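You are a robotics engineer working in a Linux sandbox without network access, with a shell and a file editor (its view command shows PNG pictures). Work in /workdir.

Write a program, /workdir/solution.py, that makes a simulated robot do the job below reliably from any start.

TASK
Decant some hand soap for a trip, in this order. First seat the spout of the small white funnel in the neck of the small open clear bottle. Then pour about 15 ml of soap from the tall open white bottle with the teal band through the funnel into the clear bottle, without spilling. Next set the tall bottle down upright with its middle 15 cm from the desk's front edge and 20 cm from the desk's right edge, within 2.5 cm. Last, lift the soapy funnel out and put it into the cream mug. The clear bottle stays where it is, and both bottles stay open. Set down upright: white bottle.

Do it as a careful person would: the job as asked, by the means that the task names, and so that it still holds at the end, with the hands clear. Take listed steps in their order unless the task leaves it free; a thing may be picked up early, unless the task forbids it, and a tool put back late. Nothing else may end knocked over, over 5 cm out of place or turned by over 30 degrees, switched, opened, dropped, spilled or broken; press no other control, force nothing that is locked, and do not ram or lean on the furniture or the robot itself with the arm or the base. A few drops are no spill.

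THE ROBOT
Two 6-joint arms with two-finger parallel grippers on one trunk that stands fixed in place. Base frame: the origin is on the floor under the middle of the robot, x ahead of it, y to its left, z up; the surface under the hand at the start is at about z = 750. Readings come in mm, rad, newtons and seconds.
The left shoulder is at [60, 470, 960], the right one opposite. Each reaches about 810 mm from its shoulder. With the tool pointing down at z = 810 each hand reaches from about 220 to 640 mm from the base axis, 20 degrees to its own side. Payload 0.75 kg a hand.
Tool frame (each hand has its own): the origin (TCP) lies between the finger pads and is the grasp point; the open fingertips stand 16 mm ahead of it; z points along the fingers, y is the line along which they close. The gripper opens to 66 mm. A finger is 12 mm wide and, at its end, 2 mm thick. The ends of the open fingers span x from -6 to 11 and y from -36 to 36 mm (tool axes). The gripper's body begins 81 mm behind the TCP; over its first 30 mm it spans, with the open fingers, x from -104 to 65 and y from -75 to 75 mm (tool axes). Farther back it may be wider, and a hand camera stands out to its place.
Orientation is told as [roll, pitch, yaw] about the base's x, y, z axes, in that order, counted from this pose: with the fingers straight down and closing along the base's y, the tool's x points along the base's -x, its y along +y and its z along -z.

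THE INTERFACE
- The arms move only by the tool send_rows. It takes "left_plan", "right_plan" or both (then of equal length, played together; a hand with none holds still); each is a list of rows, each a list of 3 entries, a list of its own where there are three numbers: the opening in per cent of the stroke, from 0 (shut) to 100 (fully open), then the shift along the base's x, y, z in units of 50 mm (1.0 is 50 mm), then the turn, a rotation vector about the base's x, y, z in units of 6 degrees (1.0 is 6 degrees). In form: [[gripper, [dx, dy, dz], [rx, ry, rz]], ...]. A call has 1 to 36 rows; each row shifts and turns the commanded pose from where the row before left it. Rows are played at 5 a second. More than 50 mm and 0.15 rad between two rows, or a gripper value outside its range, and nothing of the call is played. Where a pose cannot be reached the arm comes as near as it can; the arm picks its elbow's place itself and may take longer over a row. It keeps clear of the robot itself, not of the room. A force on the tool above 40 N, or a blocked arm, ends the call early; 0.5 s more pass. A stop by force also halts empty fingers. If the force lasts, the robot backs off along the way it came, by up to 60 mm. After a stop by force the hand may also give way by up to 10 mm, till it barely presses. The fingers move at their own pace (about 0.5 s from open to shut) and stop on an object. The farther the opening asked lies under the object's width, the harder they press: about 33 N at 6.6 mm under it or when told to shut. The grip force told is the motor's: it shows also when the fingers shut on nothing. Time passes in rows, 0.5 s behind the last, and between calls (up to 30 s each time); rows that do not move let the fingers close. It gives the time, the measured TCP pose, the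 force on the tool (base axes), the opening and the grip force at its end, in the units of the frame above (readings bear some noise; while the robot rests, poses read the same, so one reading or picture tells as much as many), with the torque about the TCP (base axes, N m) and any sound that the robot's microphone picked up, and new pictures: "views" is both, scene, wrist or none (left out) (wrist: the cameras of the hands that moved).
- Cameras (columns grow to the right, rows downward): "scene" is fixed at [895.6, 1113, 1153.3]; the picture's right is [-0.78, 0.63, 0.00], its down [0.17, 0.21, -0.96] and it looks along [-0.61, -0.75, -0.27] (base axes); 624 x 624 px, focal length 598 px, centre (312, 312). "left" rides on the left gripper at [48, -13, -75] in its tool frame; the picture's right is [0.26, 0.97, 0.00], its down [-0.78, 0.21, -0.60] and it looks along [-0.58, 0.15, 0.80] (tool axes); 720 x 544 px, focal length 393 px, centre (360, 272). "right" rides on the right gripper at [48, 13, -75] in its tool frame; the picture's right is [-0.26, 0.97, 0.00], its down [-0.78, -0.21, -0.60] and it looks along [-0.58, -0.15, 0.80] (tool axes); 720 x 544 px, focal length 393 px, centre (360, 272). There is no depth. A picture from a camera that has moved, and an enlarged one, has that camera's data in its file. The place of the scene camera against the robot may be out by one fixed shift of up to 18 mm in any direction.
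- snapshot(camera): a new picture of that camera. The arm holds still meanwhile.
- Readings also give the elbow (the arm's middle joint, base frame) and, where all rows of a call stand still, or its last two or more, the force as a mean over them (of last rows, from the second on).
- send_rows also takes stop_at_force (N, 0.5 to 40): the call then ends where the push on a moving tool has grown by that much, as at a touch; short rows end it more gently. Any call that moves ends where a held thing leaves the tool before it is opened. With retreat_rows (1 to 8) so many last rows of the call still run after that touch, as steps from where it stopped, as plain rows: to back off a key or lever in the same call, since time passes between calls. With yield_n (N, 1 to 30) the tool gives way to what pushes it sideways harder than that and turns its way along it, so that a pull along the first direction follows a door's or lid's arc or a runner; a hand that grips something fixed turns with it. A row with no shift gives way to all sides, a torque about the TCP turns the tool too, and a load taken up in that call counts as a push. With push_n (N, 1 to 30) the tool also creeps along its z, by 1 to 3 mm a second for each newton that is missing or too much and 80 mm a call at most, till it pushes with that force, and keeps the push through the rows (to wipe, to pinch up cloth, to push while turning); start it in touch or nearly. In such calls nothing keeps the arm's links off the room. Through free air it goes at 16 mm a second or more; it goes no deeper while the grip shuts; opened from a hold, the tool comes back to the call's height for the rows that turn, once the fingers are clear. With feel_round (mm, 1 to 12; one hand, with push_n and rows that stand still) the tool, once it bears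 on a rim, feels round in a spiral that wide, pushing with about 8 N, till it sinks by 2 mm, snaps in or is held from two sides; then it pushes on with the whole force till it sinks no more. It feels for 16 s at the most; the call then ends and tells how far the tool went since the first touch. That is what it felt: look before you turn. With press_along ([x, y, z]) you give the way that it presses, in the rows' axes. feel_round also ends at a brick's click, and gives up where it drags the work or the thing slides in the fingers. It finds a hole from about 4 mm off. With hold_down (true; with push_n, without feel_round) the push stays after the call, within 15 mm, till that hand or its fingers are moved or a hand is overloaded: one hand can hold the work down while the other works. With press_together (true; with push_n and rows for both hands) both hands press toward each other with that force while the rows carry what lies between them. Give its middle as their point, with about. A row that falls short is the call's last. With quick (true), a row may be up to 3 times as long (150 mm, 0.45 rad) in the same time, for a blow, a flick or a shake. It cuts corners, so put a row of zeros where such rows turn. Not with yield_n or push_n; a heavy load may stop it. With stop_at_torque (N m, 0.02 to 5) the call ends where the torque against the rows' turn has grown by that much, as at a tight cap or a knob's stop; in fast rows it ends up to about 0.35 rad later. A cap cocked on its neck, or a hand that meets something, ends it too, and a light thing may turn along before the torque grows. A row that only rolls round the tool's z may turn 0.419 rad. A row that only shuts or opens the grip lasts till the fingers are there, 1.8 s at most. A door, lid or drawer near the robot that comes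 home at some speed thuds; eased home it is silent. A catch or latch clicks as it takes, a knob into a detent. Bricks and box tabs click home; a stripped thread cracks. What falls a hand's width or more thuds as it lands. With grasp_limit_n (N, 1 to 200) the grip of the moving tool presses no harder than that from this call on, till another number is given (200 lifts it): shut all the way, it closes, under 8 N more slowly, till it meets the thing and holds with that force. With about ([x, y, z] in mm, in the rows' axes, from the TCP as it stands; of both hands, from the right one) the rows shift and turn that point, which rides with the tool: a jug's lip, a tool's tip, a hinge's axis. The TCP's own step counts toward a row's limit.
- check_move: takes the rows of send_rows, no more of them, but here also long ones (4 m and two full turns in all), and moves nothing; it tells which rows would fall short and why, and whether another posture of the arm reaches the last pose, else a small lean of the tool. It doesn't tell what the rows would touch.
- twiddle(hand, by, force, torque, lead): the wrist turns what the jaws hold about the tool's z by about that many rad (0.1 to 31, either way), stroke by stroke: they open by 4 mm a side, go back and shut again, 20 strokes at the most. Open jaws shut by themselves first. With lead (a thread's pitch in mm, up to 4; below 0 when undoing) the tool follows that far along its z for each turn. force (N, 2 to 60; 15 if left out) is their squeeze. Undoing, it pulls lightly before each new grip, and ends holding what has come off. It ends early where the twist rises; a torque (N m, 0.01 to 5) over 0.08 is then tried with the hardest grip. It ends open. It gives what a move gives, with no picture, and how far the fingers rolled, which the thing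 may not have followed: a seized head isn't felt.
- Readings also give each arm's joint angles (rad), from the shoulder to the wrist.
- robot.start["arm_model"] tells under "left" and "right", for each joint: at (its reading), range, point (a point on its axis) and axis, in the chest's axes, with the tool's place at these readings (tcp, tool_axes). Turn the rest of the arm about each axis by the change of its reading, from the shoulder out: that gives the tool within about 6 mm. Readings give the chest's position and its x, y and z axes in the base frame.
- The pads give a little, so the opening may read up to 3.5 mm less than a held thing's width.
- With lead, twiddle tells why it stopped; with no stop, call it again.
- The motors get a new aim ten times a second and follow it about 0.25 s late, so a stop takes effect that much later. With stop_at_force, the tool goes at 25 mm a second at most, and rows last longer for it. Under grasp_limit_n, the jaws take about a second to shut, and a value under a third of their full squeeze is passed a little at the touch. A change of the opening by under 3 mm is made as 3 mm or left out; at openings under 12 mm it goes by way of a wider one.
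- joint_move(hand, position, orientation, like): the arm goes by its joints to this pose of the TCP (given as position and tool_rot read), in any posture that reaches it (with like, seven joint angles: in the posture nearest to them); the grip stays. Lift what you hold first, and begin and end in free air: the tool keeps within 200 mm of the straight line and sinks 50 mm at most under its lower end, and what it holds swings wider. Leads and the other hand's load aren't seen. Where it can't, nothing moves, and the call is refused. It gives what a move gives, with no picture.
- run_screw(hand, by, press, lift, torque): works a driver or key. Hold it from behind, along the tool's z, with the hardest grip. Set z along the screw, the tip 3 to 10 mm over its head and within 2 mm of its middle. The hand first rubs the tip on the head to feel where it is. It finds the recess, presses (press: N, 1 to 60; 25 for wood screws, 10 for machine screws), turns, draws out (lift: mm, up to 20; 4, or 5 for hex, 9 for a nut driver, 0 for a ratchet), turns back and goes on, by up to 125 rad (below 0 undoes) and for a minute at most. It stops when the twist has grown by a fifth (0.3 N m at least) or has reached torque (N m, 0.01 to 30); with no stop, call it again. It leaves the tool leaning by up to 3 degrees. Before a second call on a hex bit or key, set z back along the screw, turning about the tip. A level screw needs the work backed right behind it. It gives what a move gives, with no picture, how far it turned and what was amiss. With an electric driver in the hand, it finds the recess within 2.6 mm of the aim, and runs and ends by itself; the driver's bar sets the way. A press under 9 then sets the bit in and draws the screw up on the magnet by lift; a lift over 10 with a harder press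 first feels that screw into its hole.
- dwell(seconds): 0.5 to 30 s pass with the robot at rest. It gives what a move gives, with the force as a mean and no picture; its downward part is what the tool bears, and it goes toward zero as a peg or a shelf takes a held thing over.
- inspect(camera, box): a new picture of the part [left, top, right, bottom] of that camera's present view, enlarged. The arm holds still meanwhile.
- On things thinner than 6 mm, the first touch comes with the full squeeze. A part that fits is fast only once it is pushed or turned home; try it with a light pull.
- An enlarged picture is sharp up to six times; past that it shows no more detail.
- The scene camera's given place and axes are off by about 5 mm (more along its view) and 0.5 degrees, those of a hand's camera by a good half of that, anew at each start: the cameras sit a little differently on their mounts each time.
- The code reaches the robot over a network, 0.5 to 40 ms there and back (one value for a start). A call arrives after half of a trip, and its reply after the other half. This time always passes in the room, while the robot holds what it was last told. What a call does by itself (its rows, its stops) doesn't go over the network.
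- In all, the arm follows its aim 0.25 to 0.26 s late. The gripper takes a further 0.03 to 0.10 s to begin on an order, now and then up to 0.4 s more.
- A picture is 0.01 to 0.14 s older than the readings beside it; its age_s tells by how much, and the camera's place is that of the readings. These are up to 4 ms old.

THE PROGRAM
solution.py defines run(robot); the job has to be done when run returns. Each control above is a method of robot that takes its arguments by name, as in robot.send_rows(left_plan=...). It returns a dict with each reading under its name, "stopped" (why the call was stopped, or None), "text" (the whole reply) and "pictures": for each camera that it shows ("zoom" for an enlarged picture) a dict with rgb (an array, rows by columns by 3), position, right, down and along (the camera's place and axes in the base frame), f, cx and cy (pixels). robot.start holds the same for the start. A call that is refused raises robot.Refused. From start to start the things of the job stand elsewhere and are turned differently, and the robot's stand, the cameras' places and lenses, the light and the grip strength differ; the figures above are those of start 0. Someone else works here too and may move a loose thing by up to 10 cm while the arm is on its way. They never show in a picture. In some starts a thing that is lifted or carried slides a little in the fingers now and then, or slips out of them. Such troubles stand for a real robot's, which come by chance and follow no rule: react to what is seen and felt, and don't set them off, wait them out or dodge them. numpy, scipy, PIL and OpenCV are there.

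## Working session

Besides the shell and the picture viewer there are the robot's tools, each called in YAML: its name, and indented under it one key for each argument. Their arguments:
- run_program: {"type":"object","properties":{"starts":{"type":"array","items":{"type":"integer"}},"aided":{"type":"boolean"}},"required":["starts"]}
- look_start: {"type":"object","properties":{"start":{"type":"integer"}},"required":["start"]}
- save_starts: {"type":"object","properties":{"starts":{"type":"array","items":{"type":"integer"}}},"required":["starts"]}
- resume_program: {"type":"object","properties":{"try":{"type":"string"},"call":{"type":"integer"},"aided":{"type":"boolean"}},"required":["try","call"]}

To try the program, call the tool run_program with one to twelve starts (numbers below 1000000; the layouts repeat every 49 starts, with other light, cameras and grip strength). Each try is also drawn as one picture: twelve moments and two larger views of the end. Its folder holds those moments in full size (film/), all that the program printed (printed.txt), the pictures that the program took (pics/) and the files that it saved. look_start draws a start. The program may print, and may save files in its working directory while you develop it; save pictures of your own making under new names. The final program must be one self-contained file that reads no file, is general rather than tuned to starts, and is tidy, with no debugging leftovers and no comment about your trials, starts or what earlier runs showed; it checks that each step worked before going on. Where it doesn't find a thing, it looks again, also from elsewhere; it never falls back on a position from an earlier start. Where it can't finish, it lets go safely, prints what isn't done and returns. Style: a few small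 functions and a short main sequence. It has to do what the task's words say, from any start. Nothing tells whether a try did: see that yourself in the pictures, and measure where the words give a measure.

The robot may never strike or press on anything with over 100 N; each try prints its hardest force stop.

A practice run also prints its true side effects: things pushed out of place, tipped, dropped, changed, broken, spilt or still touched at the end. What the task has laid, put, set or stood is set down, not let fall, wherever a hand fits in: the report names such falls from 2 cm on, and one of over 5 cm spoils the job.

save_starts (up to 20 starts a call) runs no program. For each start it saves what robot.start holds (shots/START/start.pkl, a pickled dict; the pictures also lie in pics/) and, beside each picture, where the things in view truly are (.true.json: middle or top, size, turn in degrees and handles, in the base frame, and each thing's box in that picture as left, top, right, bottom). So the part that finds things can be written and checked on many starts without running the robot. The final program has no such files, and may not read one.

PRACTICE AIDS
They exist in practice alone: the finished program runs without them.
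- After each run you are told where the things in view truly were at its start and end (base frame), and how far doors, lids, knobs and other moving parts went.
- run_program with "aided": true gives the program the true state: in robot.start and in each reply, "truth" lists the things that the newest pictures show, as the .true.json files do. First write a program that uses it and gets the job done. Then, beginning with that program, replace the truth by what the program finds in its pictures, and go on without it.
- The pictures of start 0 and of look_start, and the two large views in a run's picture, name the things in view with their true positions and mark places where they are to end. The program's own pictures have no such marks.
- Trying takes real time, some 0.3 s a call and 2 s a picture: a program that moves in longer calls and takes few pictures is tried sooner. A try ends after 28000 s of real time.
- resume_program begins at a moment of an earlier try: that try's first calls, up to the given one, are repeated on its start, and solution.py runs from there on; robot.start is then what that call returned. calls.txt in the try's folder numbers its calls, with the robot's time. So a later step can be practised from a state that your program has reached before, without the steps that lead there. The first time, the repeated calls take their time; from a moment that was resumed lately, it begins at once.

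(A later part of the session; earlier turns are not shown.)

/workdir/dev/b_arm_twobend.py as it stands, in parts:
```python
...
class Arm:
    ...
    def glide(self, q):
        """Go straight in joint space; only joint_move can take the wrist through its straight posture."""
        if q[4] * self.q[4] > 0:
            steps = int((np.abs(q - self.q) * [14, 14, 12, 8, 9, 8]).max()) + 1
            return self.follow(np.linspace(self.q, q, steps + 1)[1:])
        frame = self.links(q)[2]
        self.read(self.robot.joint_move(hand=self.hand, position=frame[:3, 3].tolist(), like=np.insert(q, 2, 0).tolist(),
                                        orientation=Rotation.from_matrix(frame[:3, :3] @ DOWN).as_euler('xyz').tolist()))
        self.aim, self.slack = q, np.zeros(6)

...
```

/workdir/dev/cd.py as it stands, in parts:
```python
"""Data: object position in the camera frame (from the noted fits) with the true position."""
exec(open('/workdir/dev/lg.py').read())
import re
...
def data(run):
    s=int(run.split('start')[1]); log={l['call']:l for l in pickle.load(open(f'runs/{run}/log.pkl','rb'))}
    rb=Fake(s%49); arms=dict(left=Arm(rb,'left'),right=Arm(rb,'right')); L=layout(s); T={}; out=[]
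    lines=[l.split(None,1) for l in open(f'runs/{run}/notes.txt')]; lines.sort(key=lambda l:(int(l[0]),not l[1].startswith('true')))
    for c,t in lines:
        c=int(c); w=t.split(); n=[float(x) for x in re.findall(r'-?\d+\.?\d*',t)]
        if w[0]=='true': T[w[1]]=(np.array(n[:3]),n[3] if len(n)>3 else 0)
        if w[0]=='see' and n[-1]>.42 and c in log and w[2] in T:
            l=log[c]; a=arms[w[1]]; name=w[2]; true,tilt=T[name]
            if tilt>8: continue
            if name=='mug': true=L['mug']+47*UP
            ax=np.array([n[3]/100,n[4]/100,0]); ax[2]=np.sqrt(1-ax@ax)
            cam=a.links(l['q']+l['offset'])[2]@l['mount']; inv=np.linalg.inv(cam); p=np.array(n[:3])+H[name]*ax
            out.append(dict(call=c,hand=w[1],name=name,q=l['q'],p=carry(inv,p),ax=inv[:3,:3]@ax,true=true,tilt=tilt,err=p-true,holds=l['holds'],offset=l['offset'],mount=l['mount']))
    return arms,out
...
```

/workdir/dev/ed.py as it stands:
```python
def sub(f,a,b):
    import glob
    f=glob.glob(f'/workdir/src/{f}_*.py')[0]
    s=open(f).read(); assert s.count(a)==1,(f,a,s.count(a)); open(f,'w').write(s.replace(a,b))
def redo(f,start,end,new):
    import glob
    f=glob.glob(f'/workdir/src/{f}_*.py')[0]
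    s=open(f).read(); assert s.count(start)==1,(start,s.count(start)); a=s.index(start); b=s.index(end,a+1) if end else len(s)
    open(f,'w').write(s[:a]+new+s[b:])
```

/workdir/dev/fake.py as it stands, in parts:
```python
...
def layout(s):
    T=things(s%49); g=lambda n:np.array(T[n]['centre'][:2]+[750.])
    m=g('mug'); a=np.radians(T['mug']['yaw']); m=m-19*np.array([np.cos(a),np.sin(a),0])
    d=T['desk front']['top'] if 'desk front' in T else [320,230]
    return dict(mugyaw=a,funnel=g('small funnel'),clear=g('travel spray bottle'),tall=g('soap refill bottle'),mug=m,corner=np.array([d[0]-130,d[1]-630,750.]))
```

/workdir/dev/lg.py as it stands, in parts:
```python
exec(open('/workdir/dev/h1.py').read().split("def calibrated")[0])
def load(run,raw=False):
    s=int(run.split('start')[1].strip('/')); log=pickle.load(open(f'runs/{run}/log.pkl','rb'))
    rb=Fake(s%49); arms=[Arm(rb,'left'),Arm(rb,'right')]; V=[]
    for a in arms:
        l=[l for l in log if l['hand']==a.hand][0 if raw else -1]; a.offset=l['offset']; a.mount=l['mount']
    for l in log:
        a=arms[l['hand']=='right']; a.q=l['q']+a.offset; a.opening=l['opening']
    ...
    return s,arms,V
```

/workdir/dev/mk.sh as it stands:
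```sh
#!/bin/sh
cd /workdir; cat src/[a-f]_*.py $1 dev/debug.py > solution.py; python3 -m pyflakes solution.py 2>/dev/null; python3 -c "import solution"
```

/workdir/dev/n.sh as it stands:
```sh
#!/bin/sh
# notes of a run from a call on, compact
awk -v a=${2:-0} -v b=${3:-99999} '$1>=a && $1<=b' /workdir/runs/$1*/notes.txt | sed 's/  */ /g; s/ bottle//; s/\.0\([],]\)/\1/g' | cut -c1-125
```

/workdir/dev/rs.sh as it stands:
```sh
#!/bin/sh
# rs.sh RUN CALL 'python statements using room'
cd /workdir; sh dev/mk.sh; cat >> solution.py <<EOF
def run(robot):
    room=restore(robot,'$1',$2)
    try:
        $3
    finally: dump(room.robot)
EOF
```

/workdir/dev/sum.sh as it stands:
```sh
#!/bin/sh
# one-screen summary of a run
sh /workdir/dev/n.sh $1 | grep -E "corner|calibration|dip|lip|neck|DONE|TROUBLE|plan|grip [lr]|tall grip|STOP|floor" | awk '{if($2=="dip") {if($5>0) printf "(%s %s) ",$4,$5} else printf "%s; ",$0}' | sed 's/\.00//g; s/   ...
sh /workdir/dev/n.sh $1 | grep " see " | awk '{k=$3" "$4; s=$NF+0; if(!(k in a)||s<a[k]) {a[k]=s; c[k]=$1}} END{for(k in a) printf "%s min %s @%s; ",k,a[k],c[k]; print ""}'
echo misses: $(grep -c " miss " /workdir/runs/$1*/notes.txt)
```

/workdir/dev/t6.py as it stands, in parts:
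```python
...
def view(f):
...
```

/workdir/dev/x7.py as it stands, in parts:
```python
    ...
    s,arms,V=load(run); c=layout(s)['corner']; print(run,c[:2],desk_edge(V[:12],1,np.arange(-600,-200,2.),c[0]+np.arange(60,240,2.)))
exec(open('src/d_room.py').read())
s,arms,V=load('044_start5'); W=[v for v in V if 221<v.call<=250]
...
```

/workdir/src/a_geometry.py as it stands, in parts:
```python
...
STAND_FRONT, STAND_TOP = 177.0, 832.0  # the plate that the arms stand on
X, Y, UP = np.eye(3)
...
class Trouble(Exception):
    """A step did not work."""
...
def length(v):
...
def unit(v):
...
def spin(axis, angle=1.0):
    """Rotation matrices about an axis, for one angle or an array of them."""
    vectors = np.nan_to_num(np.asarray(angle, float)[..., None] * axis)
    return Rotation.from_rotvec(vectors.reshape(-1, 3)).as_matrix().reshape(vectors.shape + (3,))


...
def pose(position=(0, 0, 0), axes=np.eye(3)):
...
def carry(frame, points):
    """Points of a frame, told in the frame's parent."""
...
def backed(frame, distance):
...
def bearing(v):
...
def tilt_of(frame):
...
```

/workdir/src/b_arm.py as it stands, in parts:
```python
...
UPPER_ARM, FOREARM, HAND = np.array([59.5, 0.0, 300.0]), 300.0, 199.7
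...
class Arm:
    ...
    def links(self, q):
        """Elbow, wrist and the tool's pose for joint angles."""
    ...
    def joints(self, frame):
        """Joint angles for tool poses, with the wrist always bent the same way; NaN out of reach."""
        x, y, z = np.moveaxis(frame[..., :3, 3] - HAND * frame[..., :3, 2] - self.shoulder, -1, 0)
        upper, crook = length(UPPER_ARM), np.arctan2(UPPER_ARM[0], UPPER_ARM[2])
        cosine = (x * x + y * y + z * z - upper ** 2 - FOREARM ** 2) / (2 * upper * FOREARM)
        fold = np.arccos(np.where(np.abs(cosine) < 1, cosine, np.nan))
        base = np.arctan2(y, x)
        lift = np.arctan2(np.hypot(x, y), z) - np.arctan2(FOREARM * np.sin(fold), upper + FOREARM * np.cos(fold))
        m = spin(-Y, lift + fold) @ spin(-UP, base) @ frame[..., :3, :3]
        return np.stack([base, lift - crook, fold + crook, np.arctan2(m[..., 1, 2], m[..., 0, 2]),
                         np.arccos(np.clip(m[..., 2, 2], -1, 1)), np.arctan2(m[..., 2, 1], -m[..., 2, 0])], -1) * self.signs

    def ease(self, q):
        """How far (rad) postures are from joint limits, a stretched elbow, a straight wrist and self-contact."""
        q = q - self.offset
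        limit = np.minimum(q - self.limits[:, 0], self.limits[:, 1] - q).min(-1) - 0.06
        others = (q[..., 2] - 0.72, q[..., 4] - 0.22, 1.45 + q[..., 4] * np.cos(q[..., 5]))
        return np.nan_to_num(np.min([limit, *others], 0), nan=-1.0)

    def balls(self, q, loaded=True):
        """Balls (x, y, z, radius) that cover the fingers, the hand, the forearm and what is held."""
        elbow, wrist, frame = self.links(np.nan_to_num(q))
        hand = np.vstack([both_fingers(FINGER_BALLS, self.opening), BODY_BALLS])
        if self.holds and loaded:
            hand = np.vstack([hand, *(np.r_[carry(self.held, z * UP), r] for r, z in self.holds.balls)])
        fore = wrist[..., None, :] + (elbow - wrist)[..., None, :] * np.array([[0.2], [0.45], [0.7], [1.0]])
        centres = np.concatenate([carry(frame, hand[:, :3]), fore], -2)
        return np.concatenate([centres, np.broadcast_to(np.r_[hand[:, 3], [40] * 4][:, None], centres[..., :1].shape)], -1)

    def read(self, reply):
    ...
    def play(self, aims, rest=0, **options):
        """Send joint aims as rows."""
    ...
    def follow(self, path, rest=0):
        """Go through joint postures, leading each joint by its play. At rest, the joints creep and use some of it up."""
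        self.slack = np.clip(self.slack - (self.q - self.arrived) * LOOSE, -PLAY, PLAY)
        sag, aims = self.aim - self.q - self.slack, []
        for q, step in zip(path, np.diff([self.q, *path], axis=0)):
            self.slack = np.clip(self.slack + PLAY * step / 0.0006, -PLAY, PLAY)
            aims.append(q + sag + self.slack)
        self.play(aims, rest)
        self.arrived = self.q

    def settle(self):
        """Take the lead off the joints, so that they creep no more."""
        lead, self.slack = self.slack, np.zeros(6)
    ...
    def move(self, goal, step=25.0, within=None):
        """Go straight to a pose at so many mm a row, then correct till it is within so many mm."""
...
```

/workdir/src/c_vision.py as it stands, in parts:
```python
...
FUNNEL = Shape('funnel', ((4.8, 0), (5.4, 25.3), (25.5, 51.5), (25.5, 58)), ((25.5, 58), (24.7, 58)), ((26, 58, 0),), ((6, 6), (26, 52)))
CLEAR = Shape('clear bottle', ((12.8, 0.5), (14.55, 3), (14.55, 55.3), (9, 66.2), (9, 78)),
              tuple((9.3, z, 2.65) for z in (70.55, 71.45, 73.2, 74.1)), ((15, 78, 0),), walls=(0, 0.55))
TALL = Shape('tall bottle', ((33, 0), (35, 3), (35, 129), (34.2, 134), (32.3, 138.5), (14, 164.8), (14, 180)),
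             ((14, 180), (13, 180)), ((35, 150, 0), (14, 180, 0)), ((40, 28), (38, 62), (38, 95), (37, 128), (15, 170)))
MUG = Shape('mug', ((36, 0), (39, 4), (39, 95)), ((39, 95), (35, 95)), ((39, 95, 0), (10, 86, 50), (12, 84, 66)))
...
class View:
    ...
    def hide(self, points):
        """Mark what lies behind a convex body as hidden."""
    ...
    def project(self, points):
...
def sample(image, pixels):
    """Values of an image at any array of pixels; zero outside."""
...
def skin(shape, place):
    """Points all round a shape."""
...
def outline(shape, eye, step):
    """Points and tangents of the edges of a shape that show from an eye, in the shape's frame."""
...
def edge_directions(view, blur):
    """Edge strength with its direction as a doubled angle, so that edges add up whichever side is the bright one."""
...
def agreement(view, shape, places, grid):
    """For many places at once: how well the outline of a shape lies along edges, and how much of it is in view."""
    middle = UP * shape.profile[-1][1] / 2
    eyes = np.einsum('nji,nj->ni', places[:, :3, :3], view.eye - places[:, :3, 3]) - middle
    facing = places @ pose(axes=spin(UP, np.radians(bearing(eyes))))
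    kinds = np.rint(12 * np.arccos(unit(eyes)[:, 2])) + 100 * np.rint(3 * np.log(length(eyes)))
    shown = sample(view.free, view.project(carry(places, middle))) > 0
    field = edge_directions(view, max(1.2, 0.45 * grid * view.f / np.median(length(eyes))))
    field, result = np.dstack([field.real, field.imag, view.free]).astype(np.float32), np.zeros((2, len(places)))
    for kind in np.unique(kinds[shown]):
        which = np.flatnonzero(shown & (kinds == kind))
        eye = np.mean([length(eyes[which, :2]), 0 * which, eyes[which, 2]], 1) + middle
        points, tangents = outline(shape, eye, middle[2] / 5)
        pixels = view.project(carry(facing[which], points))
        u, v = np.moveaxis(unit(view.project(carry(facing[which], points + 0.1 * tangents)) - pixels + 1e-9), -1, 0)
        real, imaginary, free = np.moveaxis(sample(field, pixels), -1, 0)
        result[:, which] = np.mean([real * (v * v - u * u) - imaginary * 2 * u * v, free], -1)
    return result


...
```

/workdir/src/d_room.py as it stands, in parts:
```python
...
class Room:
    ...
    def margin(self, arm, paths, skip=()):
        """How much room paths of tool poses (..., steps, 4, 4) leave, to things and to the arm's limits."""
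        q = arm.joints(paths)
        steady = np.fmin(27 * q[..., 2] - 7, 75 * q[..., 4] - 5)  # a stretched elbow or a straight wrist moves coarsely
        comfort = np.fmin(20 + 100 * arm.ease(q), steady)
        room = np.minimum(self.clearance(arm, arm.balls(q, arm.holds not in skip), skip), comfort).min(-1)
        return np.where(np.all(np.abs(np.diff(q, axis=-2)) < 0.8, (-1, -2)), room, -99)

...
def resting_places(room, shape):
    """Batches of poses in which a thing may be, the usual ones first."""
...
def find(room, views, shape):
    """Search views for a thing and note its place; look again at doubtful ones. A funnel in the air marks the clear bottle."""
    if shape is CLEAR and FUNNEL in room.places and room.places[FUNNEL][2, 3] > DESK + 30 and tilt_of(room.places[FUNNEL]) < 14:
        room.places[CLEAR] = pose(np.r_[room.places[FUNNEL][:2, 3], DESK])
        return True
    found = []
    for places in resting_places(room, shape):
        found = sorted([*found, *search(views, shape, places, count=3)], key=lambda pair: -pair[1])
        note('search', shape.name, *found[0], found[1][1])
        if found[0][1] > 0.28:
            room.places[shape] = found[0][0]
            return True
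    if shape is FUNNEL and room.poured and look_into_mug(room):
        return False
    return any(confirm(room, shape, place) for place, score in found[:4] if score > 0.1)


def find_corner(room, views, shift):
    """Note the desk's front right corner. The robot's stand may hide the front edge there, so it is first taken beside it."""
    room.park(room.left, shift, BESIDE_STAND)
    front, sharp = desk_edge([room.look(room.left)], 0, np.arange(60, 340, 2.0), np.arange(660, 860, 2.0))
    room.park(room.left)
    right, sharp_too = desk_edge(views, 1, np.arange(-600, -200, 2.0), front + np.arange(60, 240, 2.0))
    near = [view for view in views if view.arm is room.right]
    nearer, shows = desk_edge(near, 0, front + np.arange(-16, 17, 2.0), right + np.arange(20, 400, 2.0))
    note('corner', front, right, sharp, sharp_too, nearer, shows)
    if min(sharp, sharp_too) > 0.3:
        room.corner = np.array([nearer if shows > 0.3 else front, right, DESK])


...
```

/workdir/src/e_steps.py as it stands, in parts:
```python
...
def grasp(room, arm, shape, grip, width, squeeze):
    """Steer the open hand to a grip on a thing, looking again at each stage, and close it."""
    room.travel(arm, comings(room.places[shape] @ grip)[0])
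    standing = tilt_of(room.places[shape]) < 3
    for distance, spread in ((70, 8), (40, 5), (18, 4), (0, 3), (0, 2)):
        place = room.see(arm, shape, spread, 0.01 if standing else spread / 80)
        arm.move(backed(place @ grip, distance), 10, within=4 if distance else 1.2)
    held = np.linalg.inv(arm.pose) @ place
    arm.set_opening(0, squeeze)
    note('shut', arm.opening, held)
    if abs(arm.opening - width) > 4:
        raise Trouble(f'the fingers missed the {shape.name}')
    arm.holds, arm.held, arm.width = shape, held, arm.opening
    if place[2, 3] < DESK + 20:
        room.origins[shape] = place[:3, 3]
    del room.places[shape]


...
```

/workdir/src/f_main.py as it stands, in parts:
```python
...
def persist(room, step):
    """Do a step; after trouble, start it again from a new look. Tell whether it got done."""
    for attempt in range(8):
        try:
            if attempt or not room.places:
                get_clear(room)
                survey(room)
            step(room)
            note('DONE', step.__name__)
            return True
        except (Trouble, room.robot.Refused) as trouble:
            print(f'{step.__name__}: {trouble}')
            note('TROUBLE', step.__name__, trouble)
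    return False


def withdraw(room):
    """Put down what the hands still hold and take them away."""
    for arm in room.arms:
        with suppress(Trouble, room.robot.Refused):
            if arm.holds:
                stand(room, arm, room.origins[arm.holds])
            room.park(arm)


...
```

```bash
cd /workdir; grep -l -E "true funnel.* (6[0-9]|7[0-9])$" runs/*/notes.txt | while read f; do if grep -q -E "search funnel.*z0.36" $f; then echo $f; grep -E "search funnel.*z0.36" $f | head -3; fi; done; for r in 105 116 117 118; do sh dev/sum.sh 051_start$r; done
```

```text
runs/036_start12/notes.txt
 66 search funnel [409.  148.7 754.6] ax[-24.2 -90.2] z0.36 0.40
runs/039_start3/notes.txt
 66 search funnel [359.3 125.  754.6] ax[ 90.2 -24.2] z0.36 0.26
 96 search funnel [359.3 125.  754.6] ax[ 90.2 -24.2] z0.36 0.27
126 search funnel [359.3 125.  754.6] ax[ 90.2 -24.2] z0.36 0.26
runs/044_start35/notes.txt
 70 search funnel [487.   64.7 754.6] ax[-24.2 -90.2] z0.36 0.49
runs/044_start5/notes.txt
 72 search funnel [365.6 177.6 754.6] ax[-66. -66.] z0.36 0.24
250 search funnel [357.6 -86.  754.6] ax[93.4  0. ] z0.36 0.20
276 search funnel [ 514.3 -387.2  754.6] ax[80.9 46.7] z0.36 0.18
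runs/045_start15/notes.txt
 67 search funnel [ 301.2 -111.7  754.6] ax[-46.7  80.9] z0.36 0.37 0.24
runs/051_start107/notes.txt
 67 search funnel [302.4 124.  754.6] ax[-93.4   0. ] z0.36 0.46 0.44
118 search funnel [302.4 -62.  754.6] ax[-93.4   0. ] z0.36 0.44 0.44
159 search funnel [302.4 -44.  754.6] ax[-93.4   0. ] z0.36 0.45 0.41
runs/051_start117/notes.txt
279 search funnel [ 389.  -302.7  754.6] ax[24.2 90.2] z0.36 0.39 0.20
 30 calibration 1.03 [-0.1 -0.7 1. 1.5 -2.1 -0.8] [ 0.7 0.4 -0.5 -2.4 0.9 -1.2]; 33 corner 196 -352 0.66 0.73 190 0.43; 33 funnel grip left -110 40 25; 69 neck [505.2 1.4 748.7] ax[0.6 0.1] 0.47 [-0.4 0.1 0.7]; 144 neck [506. 1.2 749. ] ax[ 0.2 -0. ] 0.46 [ 1. 0.3 -0.3]; 217 neck [506.4 1.2 748.9] ax[-0.2 0.5] 0.45 [ 1.3 0.5 -0.1]; 282 TROUBLE seat_funnel the spout does not go into the neck; 314 neck [506. 0.6 749.7] ax[-0.2 -0.5] 0.44 [ 2.2 0.2 -0.1]; 391 neck [506.5 0.8 749.7] ax[-0.2 -0. ] 0.43 [ 2. 0.6 -0.5]; 416 DONE seat_funnel; 417 tall grip 10 25; 432 plan pour 90 21.35; 443 lip [ 3.2 -11.8 54.8] [ -2.7 14.1 -13.3] 63.90 0.60; 446 lip [-0.4 2.7 39.6] [ 0.9 -0.5 1.9] 63.73 0.41; (83.43 0.54) (84.24 1.36) (84.75 2.58) (85.42 3.40) (85.91 2.99) (86.30 3.40) 505 DONE pour; 519 DONE set_down; 519 funnel grip left -110 40 25; 553 plan mug -50 20 20.06 20; 588 mug floor 0.31; 588 DONE stow_funnel; 
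right clear min 0.46 @415; left clear min 0.37 @435; right mug min 0.4 @575; left funnel min 0.48 @530; right funnel min 0.48 @247; right tall min 0.49 @448; left mug min 0.43 @587; 
misses: 113
 30 calibration 5.82 [-0.1 -0.4 0.4 1.1 -0.8 2.9] [-0.5 0.1 -0.2 1.1 0.6 -2.9]; 33 corner 244 -452 0.67 0.84 238 0.81; 33 funnel grip right 20 45 25; 64 neck [548. -71.8 750.9] ax[0. 0.6] 0.45 [2.4 1.7 2.4]; 99 DONE seat_funnel; 100 tall grip 10 25; 127 plan pour 90 22.97; 138 lip [ -0. -10.9 52.8] [ 0.5 13.1 -11.1] 63.98 0.57; 141 lip [-1.1 -1.9 37.7] [1.6 4. 4.1] 65.28 0.50; 144 lip [ 0.9 3.7 41.8] [-0.4 -1.6 -0.1] 65 0.50; (81.46 1.22) (82.54 2.58) (82.80 2.99) (83.24 3.80) (83.57 2.31) (83.66 2.45) 200 DONE pour; 213 STOPPED stopped in row 2 (right hand): the held thing left the tool; the commanded pose is now the measured one; 213 TROUBLE set_down stopped in row 2 (right hand): the held thing left the tool; the commanded pose is now the measured one; 245 DONE set_down; 245 funnel grip right 40 30 21.77; 289 plan mug 60 45 15.80 18.67; 315 mug floor 0.30; 315 DONE stow_funnel; 
left clear min 0.46 @98; left funnel min 0.58 @70; right funnel min 0.53 @38; right tall min 0.54 @127; left mug min 0.42 @301; 
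misses: 14
 30 calibration 2.15 [ 0.9 0.5 -0.7 -3.7 1.1 0.9] [-0.1 -0.7 1.4 2.3 -3.1 -2. ]; 33 corner 186 -396 0.66 0.77 192 0.46; 33 funnel grip left -90 45 20.81; 63 neck [491.3 -62.6 748.1] ax[1.3 0.1] 0.43 [1.8 4.4 3.5]; 90 DONE seat_funnel; 91 tall grip 10 25; 107 plan pour 90 20.09; 118 lip [ -3.7 -10.5 59. ] [ 4.2 12.7 -17.3] 64.29 0.59; 121 lip [ 0.7 2. 43.3] [-0.2 0.1 -1.6] 63.98 0.59; (83.50 1.09) (84.44 2.31) (85.13 2.45) (85.87 3.67) (85.76 3.12) (85.69 2.99) 180 DONE pour; 196 DONE set_down; 196 funnel grip right 10 25 25; 240 plan mug 50 30 5.77 20; 244 TROUBLE stow_funnel the mug is not where it was; 249 STOPPED stopped in row 17 (right hand): the held thing left the tool; the commanded pose is now the measured one; 249 TROUBLE stow_funnel stopped in row 17 (right hand): the held thing left the tool; the commanded pose is now the measured ; 279 funnel grip right -160 -70 7.15; 299 plan mug -90 -50 18.64 20; 324 mug floor 0.28; 324 DONE stow_funnel; 
right clear min 0.47 @89; left clear min 0.39 @220; left funnel min 0.49 @45; right funnel min 0.5 @59; right tall min 0.52 @107; left mug min 0.13 @244; 
misses: 10
 30 calibration 0.83 [ 1.2 -0.3 1. -1.4 -3. 1.2] [-0.8 0.4 -0.8 1.1 2. 1.4]; 33 corner 152 -404 0.62 0.71 168 0.22; 33 funnel grip left -150 35 25; 65 neck [445.5 -9.1 751.8] ax[ 1.1 -0.7] 0.44 [-0.3 1.3 -1.1]; 139 neck [445.4 -9. 751.2] ax[ 0.9 -0.4] 0.44 [-1.1 1.8 -1.5]; 168 DONE seat_funnel; 169 tall grip 10 25; 197 plan pour 90 24.14; 208 lip [ -0.2 -14.3 39.9] [ 0.7 16.2 1.7] 64.89 0.54; 211 lip [ 0.7 0.1 42.5] [-0.2 1.9 -0.9] 64.81 0.52; 214 TROUBLE pour the tall has slid in the fingers; 261 tall grip 10 25; 283 plan pour 90 19.97; 294 lip [ 0.2 -9. 48.8] [ 0.3 11. -7.1] 64.70 0.53; 297 lip [-0.6 2. 44.7] [ 1.1 -0. -3.1] 64.48 0.50; (80.81 2.58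) (81.39 3.94) (81.39 2.85) (82.24 3.12) (82.31 2.99) 350 DONE pour; 364 DONE set_down; 364 funnel grip left -50 30 25; 400 plan mug -50 10 18.88 20; 434 mug floor 0.28; 434 DONE stow_funnel; 
right clear min 0.41 @167; left clear min 0.47 @200; right mug min 0.39 @421; left funnel min 0.57 @201; right funnel min 0.47 @141; right tall min 0.45 @353; left mug min 0.52 @433; 
misses: 37
```

```bash
cd /workdir; cat dev/mi.py | head -40; sh dev/n.sh 051_start105 52 150 | grep -v "see right funnel" | cut -c1-90
```

```text
import re,sys,glob,numpy as np
np.set_printoptions(precision=1,suppress=True)
num=lambda s:[float(v) for v in re.findall(r'-?\d+\.?\d*',s)]
for r in sys.argv[1:]:
  for run in sorted(glob.glob(f'/workdir/runs/{r}*')):
    T={}; seq=[]; est=None; yaws=[]
    for l in open(run+'/notes.txt'):
        w=l.split()
        if w[1]=='true': T[w[2]]=np.array(num(l)[1:])
        elif w[1]=='viewpoint': yaws.append(float(w[3]))
        elif w[1]=='see' and w[3]=='funnel': est=np.array(num(l)[1:4])
        elif w[1]=='neck': v=num(l); mouth=np.array(v[1:4])+[.78*v[4],.78*v[5],78]; seq.append((yaws[-2:],[]))
        elif w[1]=='miss' and seq: v=num(l); seq[-1][1].append((*(est-mouth),*(T['funnel'][:3]-T['clear'][:3]-[0,0,68]),v[4]))
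    for y,s in seq:
        s=np.array(s); ok=(s[:,2]>-2.5); d=(s[:,:3]-s[:,3:6])[ok]
        print(run[14:],y,len(s),'bias',d.mean(0),'sd',d.std(0),'dips',' '.join(('IN' if not k else '')+f'({a[0]:.1f},{a[1]:.1f},{a[2]:.0f})' for a,k in zip(s,ok) if a[6]))
 54 true funnel [311, 72, 779] 2
 55 shut 50.40 [38.6 0.7 51.2] ax[-64.3 0. ] z-0.77
 56 true funnel [312, 71, 820] 2
 57 see left funnel [312.8 71.6 789.6] ax[-2.8 1. ] 0.70
 58 true funnel [499, -1, 895] 0
 59 see left funnel [500.2 -3.8 865.8] ax[0.4 1.8] 0.61
 60 true funnel [504, 1, 876] 0
 61 viewpoint right 0.00 28.00 252.00 19.00 26.95 29.30
 62 true funnel [504, 1, 877] 0
 65 viewpoint right 90.00 33.00 252.00 19.00 30.20 23.95
 66 true funnel [504, 0, 877] 0
 69 neck [505.2 1.4 748.7] ax[0.6 0.1] 0.47 [-0.4 0.1 0.7]
 69 miss [-2.3 -0.9] 21.10 0
 70 true funnel [504, 0, 870] 0
 71 miss [-2.4 -0.9] 13.41 0
 72 true funnel [506, 1, 864] 0
 73 miss [-1.5 -0.7] 7.25 0
 74 true funnel [507, 1, 859] 1
 75 miss [-0.3 -0.3] 2.96 0
 76 true funnel [508, 0, 857] 0
 76 true clear [506, 2, 789] 1
 77 miss [ 1.3 -1.7] 0.86 9.96
 78 true funnel [508, 0, 860] 0
 78 true clear [506, 2, 789] 0
 79 miss [ 1.2 -1.4] 3.88 0
 80 true funnel [507, 2, 859] 1
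 81 miss [-0.2 0.4] 3.09 0
 82 true funnel [508, 2, 857] 0
 82 true clear [507, 2, 789] 1
 83 miss [1.6 0.6] 0.80 10.09
 84 true funnel [509, 3, 858] 1
 84 true clear [506, 2, 789] 0
 85 miss [1.7 1.3] 1.58 0
 86 true funnel [509, 1, 860] 0
 87 miss [1.6 0.1] 3.82 0
 88 true funnel [507, 1, 860] 0
 89 miss [-0.5 -0.7] 4.18 0
 90 true funnel [506, 0, 857] 0
 90 true clear [506, 2, 789] 1
 91 miss [-1.4 -1.6] 0.98 11.18
 92 true funnel [505, 1, 858] 1
 92 true clear [506, 2, 789] 0
 93 miss [-1.8 -0.1] 1.31 0
 94 true funnel [506, 1, 860] 1
 95 miss [-1.3 -0.1] 3.97 0
 96 true funnel [508, 1, 861] 0
 97 miss [ 0.6 -0.5] 5.41 0
 98 true funnel [508, 1, 857] 0
 99 miss [ 1.1 -0.2] 1.02 12.41
100 true funnel [509, 2, 860] 0
101 miss [1.4 0.9] 3.94 0
102 true funnel [508, 1, 861] 0
103 miss [ 0.7 -0.1] 4.82 0
104 true funnel [507, 1, 857] 0
104 true clear [507, 1, 789] 1
105 miss [ 0.8 -0.9] 0.61 11.82
106 true funnel [507, 1, 861] 1
106 true clear [506, 2, 789] 0
107 true funnel [507, 0, 861] 1
107 miss [-0.3 -0.7] 4.18 0
108 true funnel [507, 1, 857] 1
109 miss [ 0.7 -1.2] 0.49 11.18
110 true funnel [506, 1, 859] 0
111 miss [-0.9 -0.8] 1.94 0
112 true funnel [507, 1, 860] 1
113 miss [-0.3 -0.4] 2.94 0
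114 true funnel [508, 0, 857] 1
114 true clear [507, 1, 789] 1
115 miss [ 1.6 -1.4] 0.34 9.94
116 true funnel [508, 1, 860] 1
116 true clear [506, 2, 789] 0
117 miss [ 1.3 -0.7] 3.54 0
118 true funnel [508, 1, 862] 1
119 miss [ 1.5 -0.6] 4.81 0
120 see right clear [505.6 -0.2 750.8] ax[ 0.3 -1.4] 0.49
121 true funnel [507, 1, 869] 1
122 draw [0. 0. 0.] [-0. -0.2 0.2] 0.03
123 true funnel [507, 1, 872] 1
124 draw [-1.1 0.6 7. ] [-0. -0.2 0.2] 0.01
125 true funnel [509, 1, 883] 2
126 draw [-1.6 0.9 10.8] [-0.2 -1.5 0.3] -0.57
127 true funnel [508, 2, 888] 2
128 draw [ 1.3 0. 21.3] [-0.1 0. -0.7] -0.38
129 true funnel [507, 0, 895] 3
130 draw [ 0.1 0.6 26.3] [-0.1 -0.3 0.2] 0.00
131 true funnel [507, 1, 903] 3
132 draw [-0.2 -1.1 32.8] [-0.2 -1.4 0.3] -0.54
133 true funnel [507, 2, 903] 3
133 see left funnel [508.9 -2. 873.7] ax[-2.9 5.2] 0.61
134 true funnel [504, 2, 878] 1
135 true funnel [503, 2, 878] 1
135 viewpoint right 0.00 28.00 252.00 19.00 27.03 26.69
136 true funnel [504, 2, 879] 1
137 true funnel [504, 1, 879] 1
140 viewpoint right 90.00 33.00 252.00 19.00 30.02 27.09
141 true funnel [504, 2, 880] 1
144 neck [506. 1.2 749. ] ax[ 0.2 -0. ] 0.46 [ 1. 0.3 -0.3]
144 miss [-2.8 0.5] 22.95 0
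145 true funnel [505, 1, 868] 1
146 miss [-1.7 0.3] 11.55 0
147 true funnel [507, 1, 863] 1
148 miss [-1.1 0.7] 6.60 0
149 true funnel [507, 2, 859] 1
150 miss [-0.8 0.7] 2.17 0
```

```bash
cd /workdir; export PYTHONPATH=$PYTHONPATH:dev; cat > dev/ly2.py <<'E'
import sys,re
exec(open('/workdir/dev/lg.py').read())
exec(open('src/d_room.py').read())
np.set_printoptions(precision=2)
def agreement(view, shape, places, grid):
    middle = UP * shape.profile[-1][1] / 2
    eyes = np.einsum('nji,nj->ni', places[:, :3, :3], view.eye - places[:, :3, 3]) - middle
    facing = places @ pose(axes=spin(UP, np.radians(bearing(eyes))))
    kinds = np.rint(12 * np.arccos(unit(eyes)[:, 2])) + 100 * np.rint(3 * np.log(length(eyes)))
    shown = sample(view.free, view.project(carry(places, middle))) > 0
    field = edge_directions(view, max(1.2, 0.45 * grid * view.f / np.median(length(eyes))))
    field, result = np.dstack([field.real, field.imag, view.free]).astype(np.float32), np.zeros((3, len(places)))
    for kind in np.unique(kinds[shown]):
        which = np.flatnonzero(shown & (kinds == kind))
        eye = np.mean([length(eyes[which, :2]), 0 * which, eyes[which, 2]], 1) + middle
        points, tangents = outline(shape, eye, middle[2] / 5)
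        pixels = view.project(carry(facing[which], points))
        way = (unit(view.project(carry(facing[which], points + 0.1 * tangents)) - pixels + 1e-9) @ [1, 1j]) ** 2
        real, imaginary, free = np.moveaxis(sample(field, pixels), -1, 0)
        edges = -real * way.real - imaginary * way.imag
        result[:, which] = edges.mean(-1), free.mean(-1), np.abs(np.mean(edges * way, -1))
    return result
class R: places={}
CASES=[('051_start107',67),('051_start107',159),('051_start117',279),('045_start15',67),('044_start35',70),('044_start5',72),('039_start3',66),('036_start12',66),('048_start53',0),('051_start107',33),('051_start116',33)]
for run,call in CASES:
    s,arms,V=load(run); L=open(f'runs/{run}/notes.txt').read().split('\n')[:-1]
    if not call: call=[int(l.split()[0]) for l in L if 'search funnel' in l][1]
    T={}
    for l in L:
        w=l.split()
        if int(w[0])<=call and w[1]=='true': T[w[2]]=np.array([float(x) for x in re.findall(r'-?\d+\.?\d*',l)][1:])
    W=[v for v in V if v.call<=call and v.f<420][-13:]; W=W[:12] if call==33 else W[1:]
    for v in W:
        v.hide(skin(TALL,pose(T['tall'][:3]-90*UP))); v.hide(skin(MUG,pose(layout(s)['mug'])))
    o=f'{run} {call} {T["funnel"]}'
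    for shape,name,batches in ((FUNNEL,'funnel',list(resting_places(R,FUNNEL))),(CLEAR,'clear',list(resting_places(R,CLEAR)))):
      for places in batches:
        A,w,Rs=sum(agreement(v,shape,places,4) for v in W); d=length(carry(places,29*UP)[:,:2]-T[name][:2]); o+='\n    '+name
        for k in (0,.5,1):
            sc=(A-k*Rs)/(w+.3*np.sqrt(len(W))); o+=f' | k{k} true {sc[d<14].max():.2f} false {sc[d>35].max():.2f}'
    print(o,flush=True)
E
time python3 dev/ly2.py
```

```text
051_start107 67 [288. 179. 765.  69.]
    funnel | k0 true 0.07 false 0.10 | k0.5 true 0.04 false 0.08 | k1 true 0.02 false 0.06
    funnel | k0 true 0.31 false 0.46 | k0.5 true 0.26 false 0.24 | k1 true 0.20 false 0.10
    clear | k0 true 0.32 false 0.13 | k0.5 true 0.27 false 0.09 | k1 true 0.22 false 0.08
051_start107 159 [288. 179. 765.  69.]
    funnel | k0 true 0.07 false 0.12 | k0.5 true 0.05 false 0.08 | k1 true 0.02 false 0.06
    funnel | k0 true 0.34 false 0.44 | k0.5 true 0.30 false 0.21 | k1 true 0.25 false 0.09
    clear | k0 true 0.37 false 0.13 | k0.5 true 0.31 false 0.11 | k1 true 0.24 false 0.10
051_start117 279 [ 394. -280.  765.   69.]
    funnel | k0 true 0.08 false 0.11 | k0.5 true 0.05 false 0.07 | k1 true 0.03 false 0.04
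    funnel | k0 true 0.39 false 0.25 | k0.5 true 0.33 false 0.15 | k1 true 0.27 false 0.11
    clear | k0 true 0.33 false 0.16 | k0.5 true 0.26 false 0.14 | k1 true 0.20 false 0.11
045_start15 67 [285. -89. 765.  69.]
    funnel | k0 true 0.07 false 0.14 | k0.5 true 0.04 false 0.10 | k1 true 0.02 false 0.07
    funnel | k0 true 0.37 false 0.24 | k0.5 true 0.32 false 0.17 | k1 true 0.28 false 0.12
    clear | k0 true 0.35 false 0.11 | k0.5 true 0.27 false 0.09 | k1 true 0.19 false 0.07
044_start35 70 [475.  39. 765.  69.]
    funnel | k0 true 0.02 false 0.10 | k0.5 true -0.00 false 0.07 | k1 true -0.02 false 0.05
    funnel | k0 true 0.48 false 0.18 | k0.5 true 0.41 false 0.12 | k1 true 0.35 false 0.12
    clear | k0 true 0.28 false 0.13 | k0.5 true 0.24 false 0.09 | k1 true 0.20 false 0.07
044_start5 72 [346. 163. 765.  69.]
    funnel | k0 true 0.05 false 0.12 | k0.5 true 0.03 false 0.09 | k1 true 0.00 false 0.07
    funnel | k0 true 0.24 false 0.17 | k0.5 true 0.19 false 0.12 | k1 true 0.14 false 0.08
    clear | k0 true 0.24 false 0.11 | k0.5 true 0.18 false 0.08 | k1 true 0.11 false 0.06
039_start3 66 [389. 127. 765.  69.]
    funnel | k0 true 0.04 false 0.11 | k0.5 true 0.03 false 0.07 | k1 true 0.01 false 0.05
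    funnel | k0 true 0.26 false 0.19 | k0.5 true 0.19 false 0.13 | k1 true 0.11 false 0.12
    clear | k0 true 0.30 false 0.12 | k0.5 true 0.25 false 0.07 | k1 true 0.20 false 0.05
036_start12 66 [404. 123. 765.  69.]
    funnel | k0 true 0.04 false 0.14 | k0.5 true 0.02 false 0.09 | k1 true 0.00 false 0.05
    funnel | k0 true 0.40 false 0.20 | k0.5 true 0.34 false 0.13 | k1 true 0.29 false 0.10
    clear | k0 true 0.31 false 0.13 | k0.5 true 0.29 false 0.10 | k1 true 0.26 false 0.08
048_start53 187 [501. -80. 833.   0.]
    funnel | k0 true 0.04 false 0.11 | k0.5 true 0.02 false 0.08 | k1 true -0.01 false 0.07
    funnel | k0 true 0.10 false 0.19 | k0.5 true 0.05 false 0.15 | k1 true 0.03 false 0.11
    clear | k0 true 0.18 false 0.14 | k0.5 true 0.13 false 0.11 | k1 true 0.07 false 0.08
051_start107 33 [350. 124. 779.   0.]
    funnel | k0 true 0.52 false 0.12 | k0.5 true 0.47 false 0.09 | k1 true 0.43 false 0.07
    funnel | k0 true 0.07 false 0.45 | k0.5 true 0.05 false 0.22 | k1 true 0.02 false 0.10
    clear | k0 true 0.36 false 0.13 | k0.5 true 0.30 false 0.12 | k1 true 0.24 false 0.12
051_start116 33 [435.  -8. 779.   0.]
    funnel | k0 true 0.52 false 0.13 | k0.5 true 0.49 false 0.08 | k1 true 0.46 false 0.06
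    funnel | k0 true 0.11 false 0.29 | k0.5 true 0.08 false 0.15 | k1 true 0.05 false 0.12
    clear | k0 true 0.40 false 0.15 | k0.5 true 0.33 false 0.13 | k1 true 0.27 false 0.11
real	6m29.441s
user	6m44.464s
sys	0m9.496s
```

```bash
cd /workdir; export PYTHONPATH=$PYTHONPATH:dev; python3 - <<'E'
from ed import *
sub('a',"vectors = np.nan_to_num(np.asarray(angle, float)[..., None] * axis)","vectors = np.asarray(angle, float)[..., None] * axis")
sub('b',"with the wrist always bent the same way; NaN out of reach.","with the wrist always bent the same way. Out of reach, the arm is stretched.")
sub('b','''        cosine = (x * x + y * y + z * z - upper ** 2 - FOREARM ** 2) / (2 * upper * FOREARM)
        fold = np.arccos(np.where(np.abs(cosine) < 1, cosine, np.nan))
''','''        fold = np.arccos(np.clip((x * x + y * y + z * z - upper ** 2 - FOREARM ** 2) / (2 * upper * FOREARM), -1, 1))
''')
sub('b',"return np.nan_to_num(np.min([limit, *others], 0), nan=-1.0)","return np.min([limit, *others], 0)")
sub('b',"self.links(np.nan_to_num(q))","self.links(q)")
sub('d',"steady = np.fmin(","steady = np.minimum(")
sub('d',"comfort = np.fmin(","comfort = np.minimum(")
sub('b',"sag, aims = self.aim - self.q - self.slack, []","sag, aims = np.clip(self.aim - self.q - self.slack, -0.1, 0.1), []")
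sub('b','''        self.play(aims, rest)
        self.arrived = self.q
''','''        self.play(aims, rest)
        self.arrived = self.q
        if np.abs(self.q - path[-1]).max() > 0.25:
            raise Trouble(f'the {self.hand} arm is held up')
''')
sub('c','''        u, v = np.moveaxis(unit(view.project(carry(facing[which], points + 0.1 * tangents)) - pixels + 1e-9), -1, 0)
        real, imaginary, free = np.moveaxis(sample(field, pixels), -1, 0)
        result[:, which] = np.mean([real * (v * v - u * u) - imaginary * 2 * u * v, free], -1)
''','''        way = (unit(view.project(carry(facing[which], points + 0.1 * tangents)) - pixels + 1e-9) @ [1, 1j]) ** 2
        real, imaginary, free = np.moveaxis(sample(field, pixels), -1, 0)
        edges = -real * way.real - imaginary * way.imag
        straight = np.abs(np.mean(edges * way, -1)) * (shape is FUNNEL)  # seen edge-on, its rim fits any straight edge
        result[:, which] = edges.mean(-1) - straight, free.mean(-1)
''')
sub('d',"for place, score in found[:4] if score > 0.1)","for place, score in found[:4] if score > 0.08)")
sub('d',"nearer if shows > 0.3 else front","nearer if shows > 0.3 and nearer > STAND_FRONT else front")
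sub('e','''    standing = tilt_of(room.places[shape]) < 3
''','''    standing, level = tilt_of(room.places[shape]) < 3, (room.places[shape] @ grip)[2, 3]
''')
sub('e','''        arm.move(backed(place @ grip, distance), 10,''','''        if abs((place @ grip)[2, 3] - level) > 16:
            raise Trouble(f'the {shape.name} is not where it was')
        arm.move(backed(place @ grip, distance), 10,''')
sub('f',"except (Trouble, room.robot.Refused) as trouble:","except (Trouble, ValueError, room.robot.Refused) as trouble:")
sub('f',"with suppress(Trouble, room.robot.Refused):","with suppress(Trouble, ValueError, room.robot.Refused):")
E
grep -n "nan" src/*.py; (cd dev; python3 sim2.py 2>&1| grep -E '!!|^[0-1] |rror' | cut -c1-250)
python3 - <<'E'
import glob,re
import numpy as np
# height drift of the fits while grasping, in past runs
for f in sorted(glob.glob('runs/04[4-8]*/notes.txt')+glob.glob('runs/051*/notes.txt')):
    L=open(f).read().split('\n'); o=[]
    for k,l in enumerate(L):
        if ' shut ' in l:
            S=[x for x in L[max(k-40,0):k] if ' see ' in x][-5:]; z=[float(re.findall(r'-?\d+\.?\d*',x)[3]) for x in S]
            ref=802 if z[-1]>780 else 750; o.append(round(max(abs(np.array(z)-ref))))
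    print(f[5:17],o,end='; ')
E
```

```text
0 funnel  l 20 50 17|v r 20 28 252|v r 100 33 252|tall gr 10 25|plan po 90 24|v l -80 28 276|funnel  l 50 70 24|v r 90 28 276|plan mu -30 50 20 20|v r 100 40 250|v l -90 82 200
1 funnel  l 30 45 19|v r 0 28 252|v r 90 33 252|tall gr 10 25|plan po 90 25|v l -90 28 230|funnel  l 50 40 25|v r 0 28 276|plan mu -50 20 20 20|v r 80 35 250|v l -90 82 200
044_start0/n [2, 1, 1]; 044_start21/ [2, 4, 1]; 044_start35/ [7, 2, 1]; 044_start5/n [9]; 045_start15/ [5, 0, 2]; 045_start39/ [6, 1, 4]; 045_start5/n [1, 1, 1, 1]; 045_start8/n [1, 2, 2, 2]; 046_start54/ [1, 0, 1]; 046_start61/ [3, 3, 4]; 046_start64/ [1, 0, 2]; 046_start71/ [1, 1, 0, 1, 1, 1]; 046_start72/ [2, 1, 3]; 046_start96/ [3, 2, 4]; 047_start96/ []; 048_start50/ [1, 2, 1]; 048_start52/ [4, 4, 4, 3]; 048_start53/ [3, 2, 3, 2, 4, 10, 36, 26, 14, 14]; 048_start57/ [2, 7, 7, 4]; 048_start59/ [1, 1, 2]; 048_start66/ [0, 1, 1, 1, 0]; 048_start70/ [1, 1, 2]; 048_start73/ [1, 1, 1, 0]; 048_start77/ [5, 3, 4]; 048_start81/ [2, 2, 3]; 048_start86/ [1, 0, 1, 0, 1]; 048_start90/ [1, 5, 6, 0]; 051_start100 [1, 2, 2]; 051_start104 [2, 7, 1]; 051_start105 [2, 1, 2]; 051_start107 [27, 28]; 051_start109 [3, 5, 3]; 051_start111 [2, 1, 1]; 051_start112 [1, 5, 1]; 051_start114 [0, 6, 6]; 051_start116 [1, 1, 1]; 051_start117 [3, 6, 2, 6]; 051_start118 [1, 4, 4, 1]; 051_start123 [1, 3, 2]; 
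```

```bash
cd /workdir; sh dev/rs.sh 051_start107 36 'get_clear(room); survey(room); [persist(room,s) for s in (seat_funnel,)]; withdraw(room)'; python3 -c "import solution"
```

```text
(no output)
```

resume_program:
  try: "051_start107"
  call: 36
  aided: true

```text
start 107: the program ran to its end; ended at 272 s after 91 calls; force stops 0; side effects: none; picture: runs/052_start107/film.png
truly, at the start (base frame, mm): small funnel middle [350.0, 124.0, 779.0], turned 76.0 degrees; travel spray bottle middle [545.0, 12.0, 789.0], turned 145.0 degrees; soap refill bottle middle [474.0, -104.0, 840.0], turned -111.0 degrees; desk front top [370.0, 280.0, 750.0], turned -90.0 degrees; mug middle [320.0, 296.0, 797.0], turned 171.0 degrees; refill cap middle [550.0, -230.0, 759.0], turned -90.0 degrees; clear sprayer hood middle [670.0, 1.0, 836.0], turned -90.0 degrees; sprayer button middle [670.0, 1.0, 837.0], slid to -0.0 (shut 0.0, open 4.0); sprayer top middle [670.0, 0.0, 790.0], turned -90.0 degrees
truly, at the end (base frame, mm): small funnel middle [545.0, 12.0, 833.0], turned 160.0 degrees; travel spray bottle middle [545.0, 12.0, 789.0], turned 145.0 degrees; soap refill bottle middle [474.0, -104.0, 840.0], turned -111.0 degrees; desk front top [370.0, 280.0, 750.0], turned -90.0 degrees; mug middle [320.0, 296.0, 797.0], turned 171.0 degrees
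truly, parts that move: sprayer button slides from 0 (shut) to 4 (open) mm: -0 at the start, -0 to -0 on the way, -0 at the end; hand soap pump slides from 0 (shut) to 13 (open) mm: -0 at the start, -0 to -0 on the way, -0 at the end; right desk drawer slides from 0 (shut) to 350 (open) mm: 0 at the start, 0 to 0 on the way, 0 at the end
```

```bash
cd /workdir; sh dev/n.sh 052_start107 | grep -v -E "miss|see right funnel" | head -50 | cut -c1-110
```

```text
 37 true funnel [288, 179, 765] 69
 37 true clear [545, 12, 789] 0
 37 true tall [474, -104, 840] 0
 37 true mug [320, 296, 797] 0
 67 search tall [ 476. -104. 750.] ax[0. 0.] 0.45 0.14
 67 search mug [336. 292. 750.] ax[0. 0.] 0.40 0.10
 67 search funnel [ 516. -236. 750.] ax[0. 0.] 0.06 0.06
 67 search funnel [275. 202.7 754.6] ax[ 24.2 -90.2] z0.36 0.25 0.09
 67 viewpoint left -180.00 55.00 330.00 34.00 32.63 55.97
 70 see left funnel [285.2 205.3 754.8] ax[ 9.9 -93. ] z0.35 0.62
 71 search clear [544. 12. 750.] ax[0. 0.] 0.34 0.16
 71 funnel grip left 0.00 45.00 14.70
 74 see left funnel [284.4 204.8 757.4] ax[ 10.2 -92.8] z0.36 0.48
 76 see left funnel [284.7 204.4 758.1] ax[ 10.2 -92.7] z0.36 0.52
 79 see left funnel [284.5 205. 757.1] ax[ 10.2 -92.8] z0.36 0.49
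 81 see left funnel [284.8 205.1 756.8] ax[ 10. -92.8] z0.36 0.46
 83 see left funnel [284.8 205.2 756.6] ax[ 10.1 -92.8] z0.36 0.47
 87 true funnel [289, 179, 765] 68
 88 true funnel [289, 178, 765] 68
 88 shut 50.60 [42.1 -0.5 46.9] ax[-70.7 -0.1] z-0.71
 89 true funnel [289, 178, 808] 68
 90 see left funnel [286.5 203.4 796.3] ax[ 10.7 -92. ] z0.38 0.65
 91 true funnel [537, 12, 891] 1
 92 see left funnel [537.9 10.9 861.4] ax[ 0.4 -0.6] 0.57
 93 true funnel [546, 12, 877] 0
 94 true funnel [546, 13, 877] 0
 94 viewpoint right 10.00 28.00 252.00 19.00 25.65 30.70
 95 true funnel [546, 13, 878] 1
 98 viewpoint right 90.00 28.00 302.40 19.00 27.47 22.08
100 true funnel [546, 12, 878] 1
102 neck [544.8 17. 751.6] ax[ 0.1 -0.6] 0.46 [-2.2 5.7 0.4]
103 true funnel [547, 12, 871] 0
104 true funnel [546, 12, 871] 0
105 true funnel [546, 10, 864] 0
107 true funnel [544, 10, 860] 1
109 true funnel [545, 12, 858] 1
111 true funnel [545, 12, 853] 1
113 true funnel [546, 13, 844] 2
113 true clear [545, 13, 790] 2
115 true funnel [546, 11, 840] 2
115 true clear [545, 12, 789] 0
117 true funnel [545, 12, 833] 1
124 see right clear [544.4 13.6 753.2] ax[ 0.4 -0.2] 0.48
125 DONE seat_funnel
```

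```bash
cd /workdir; sh dev/mk.sh
```

```text
(no output)
```

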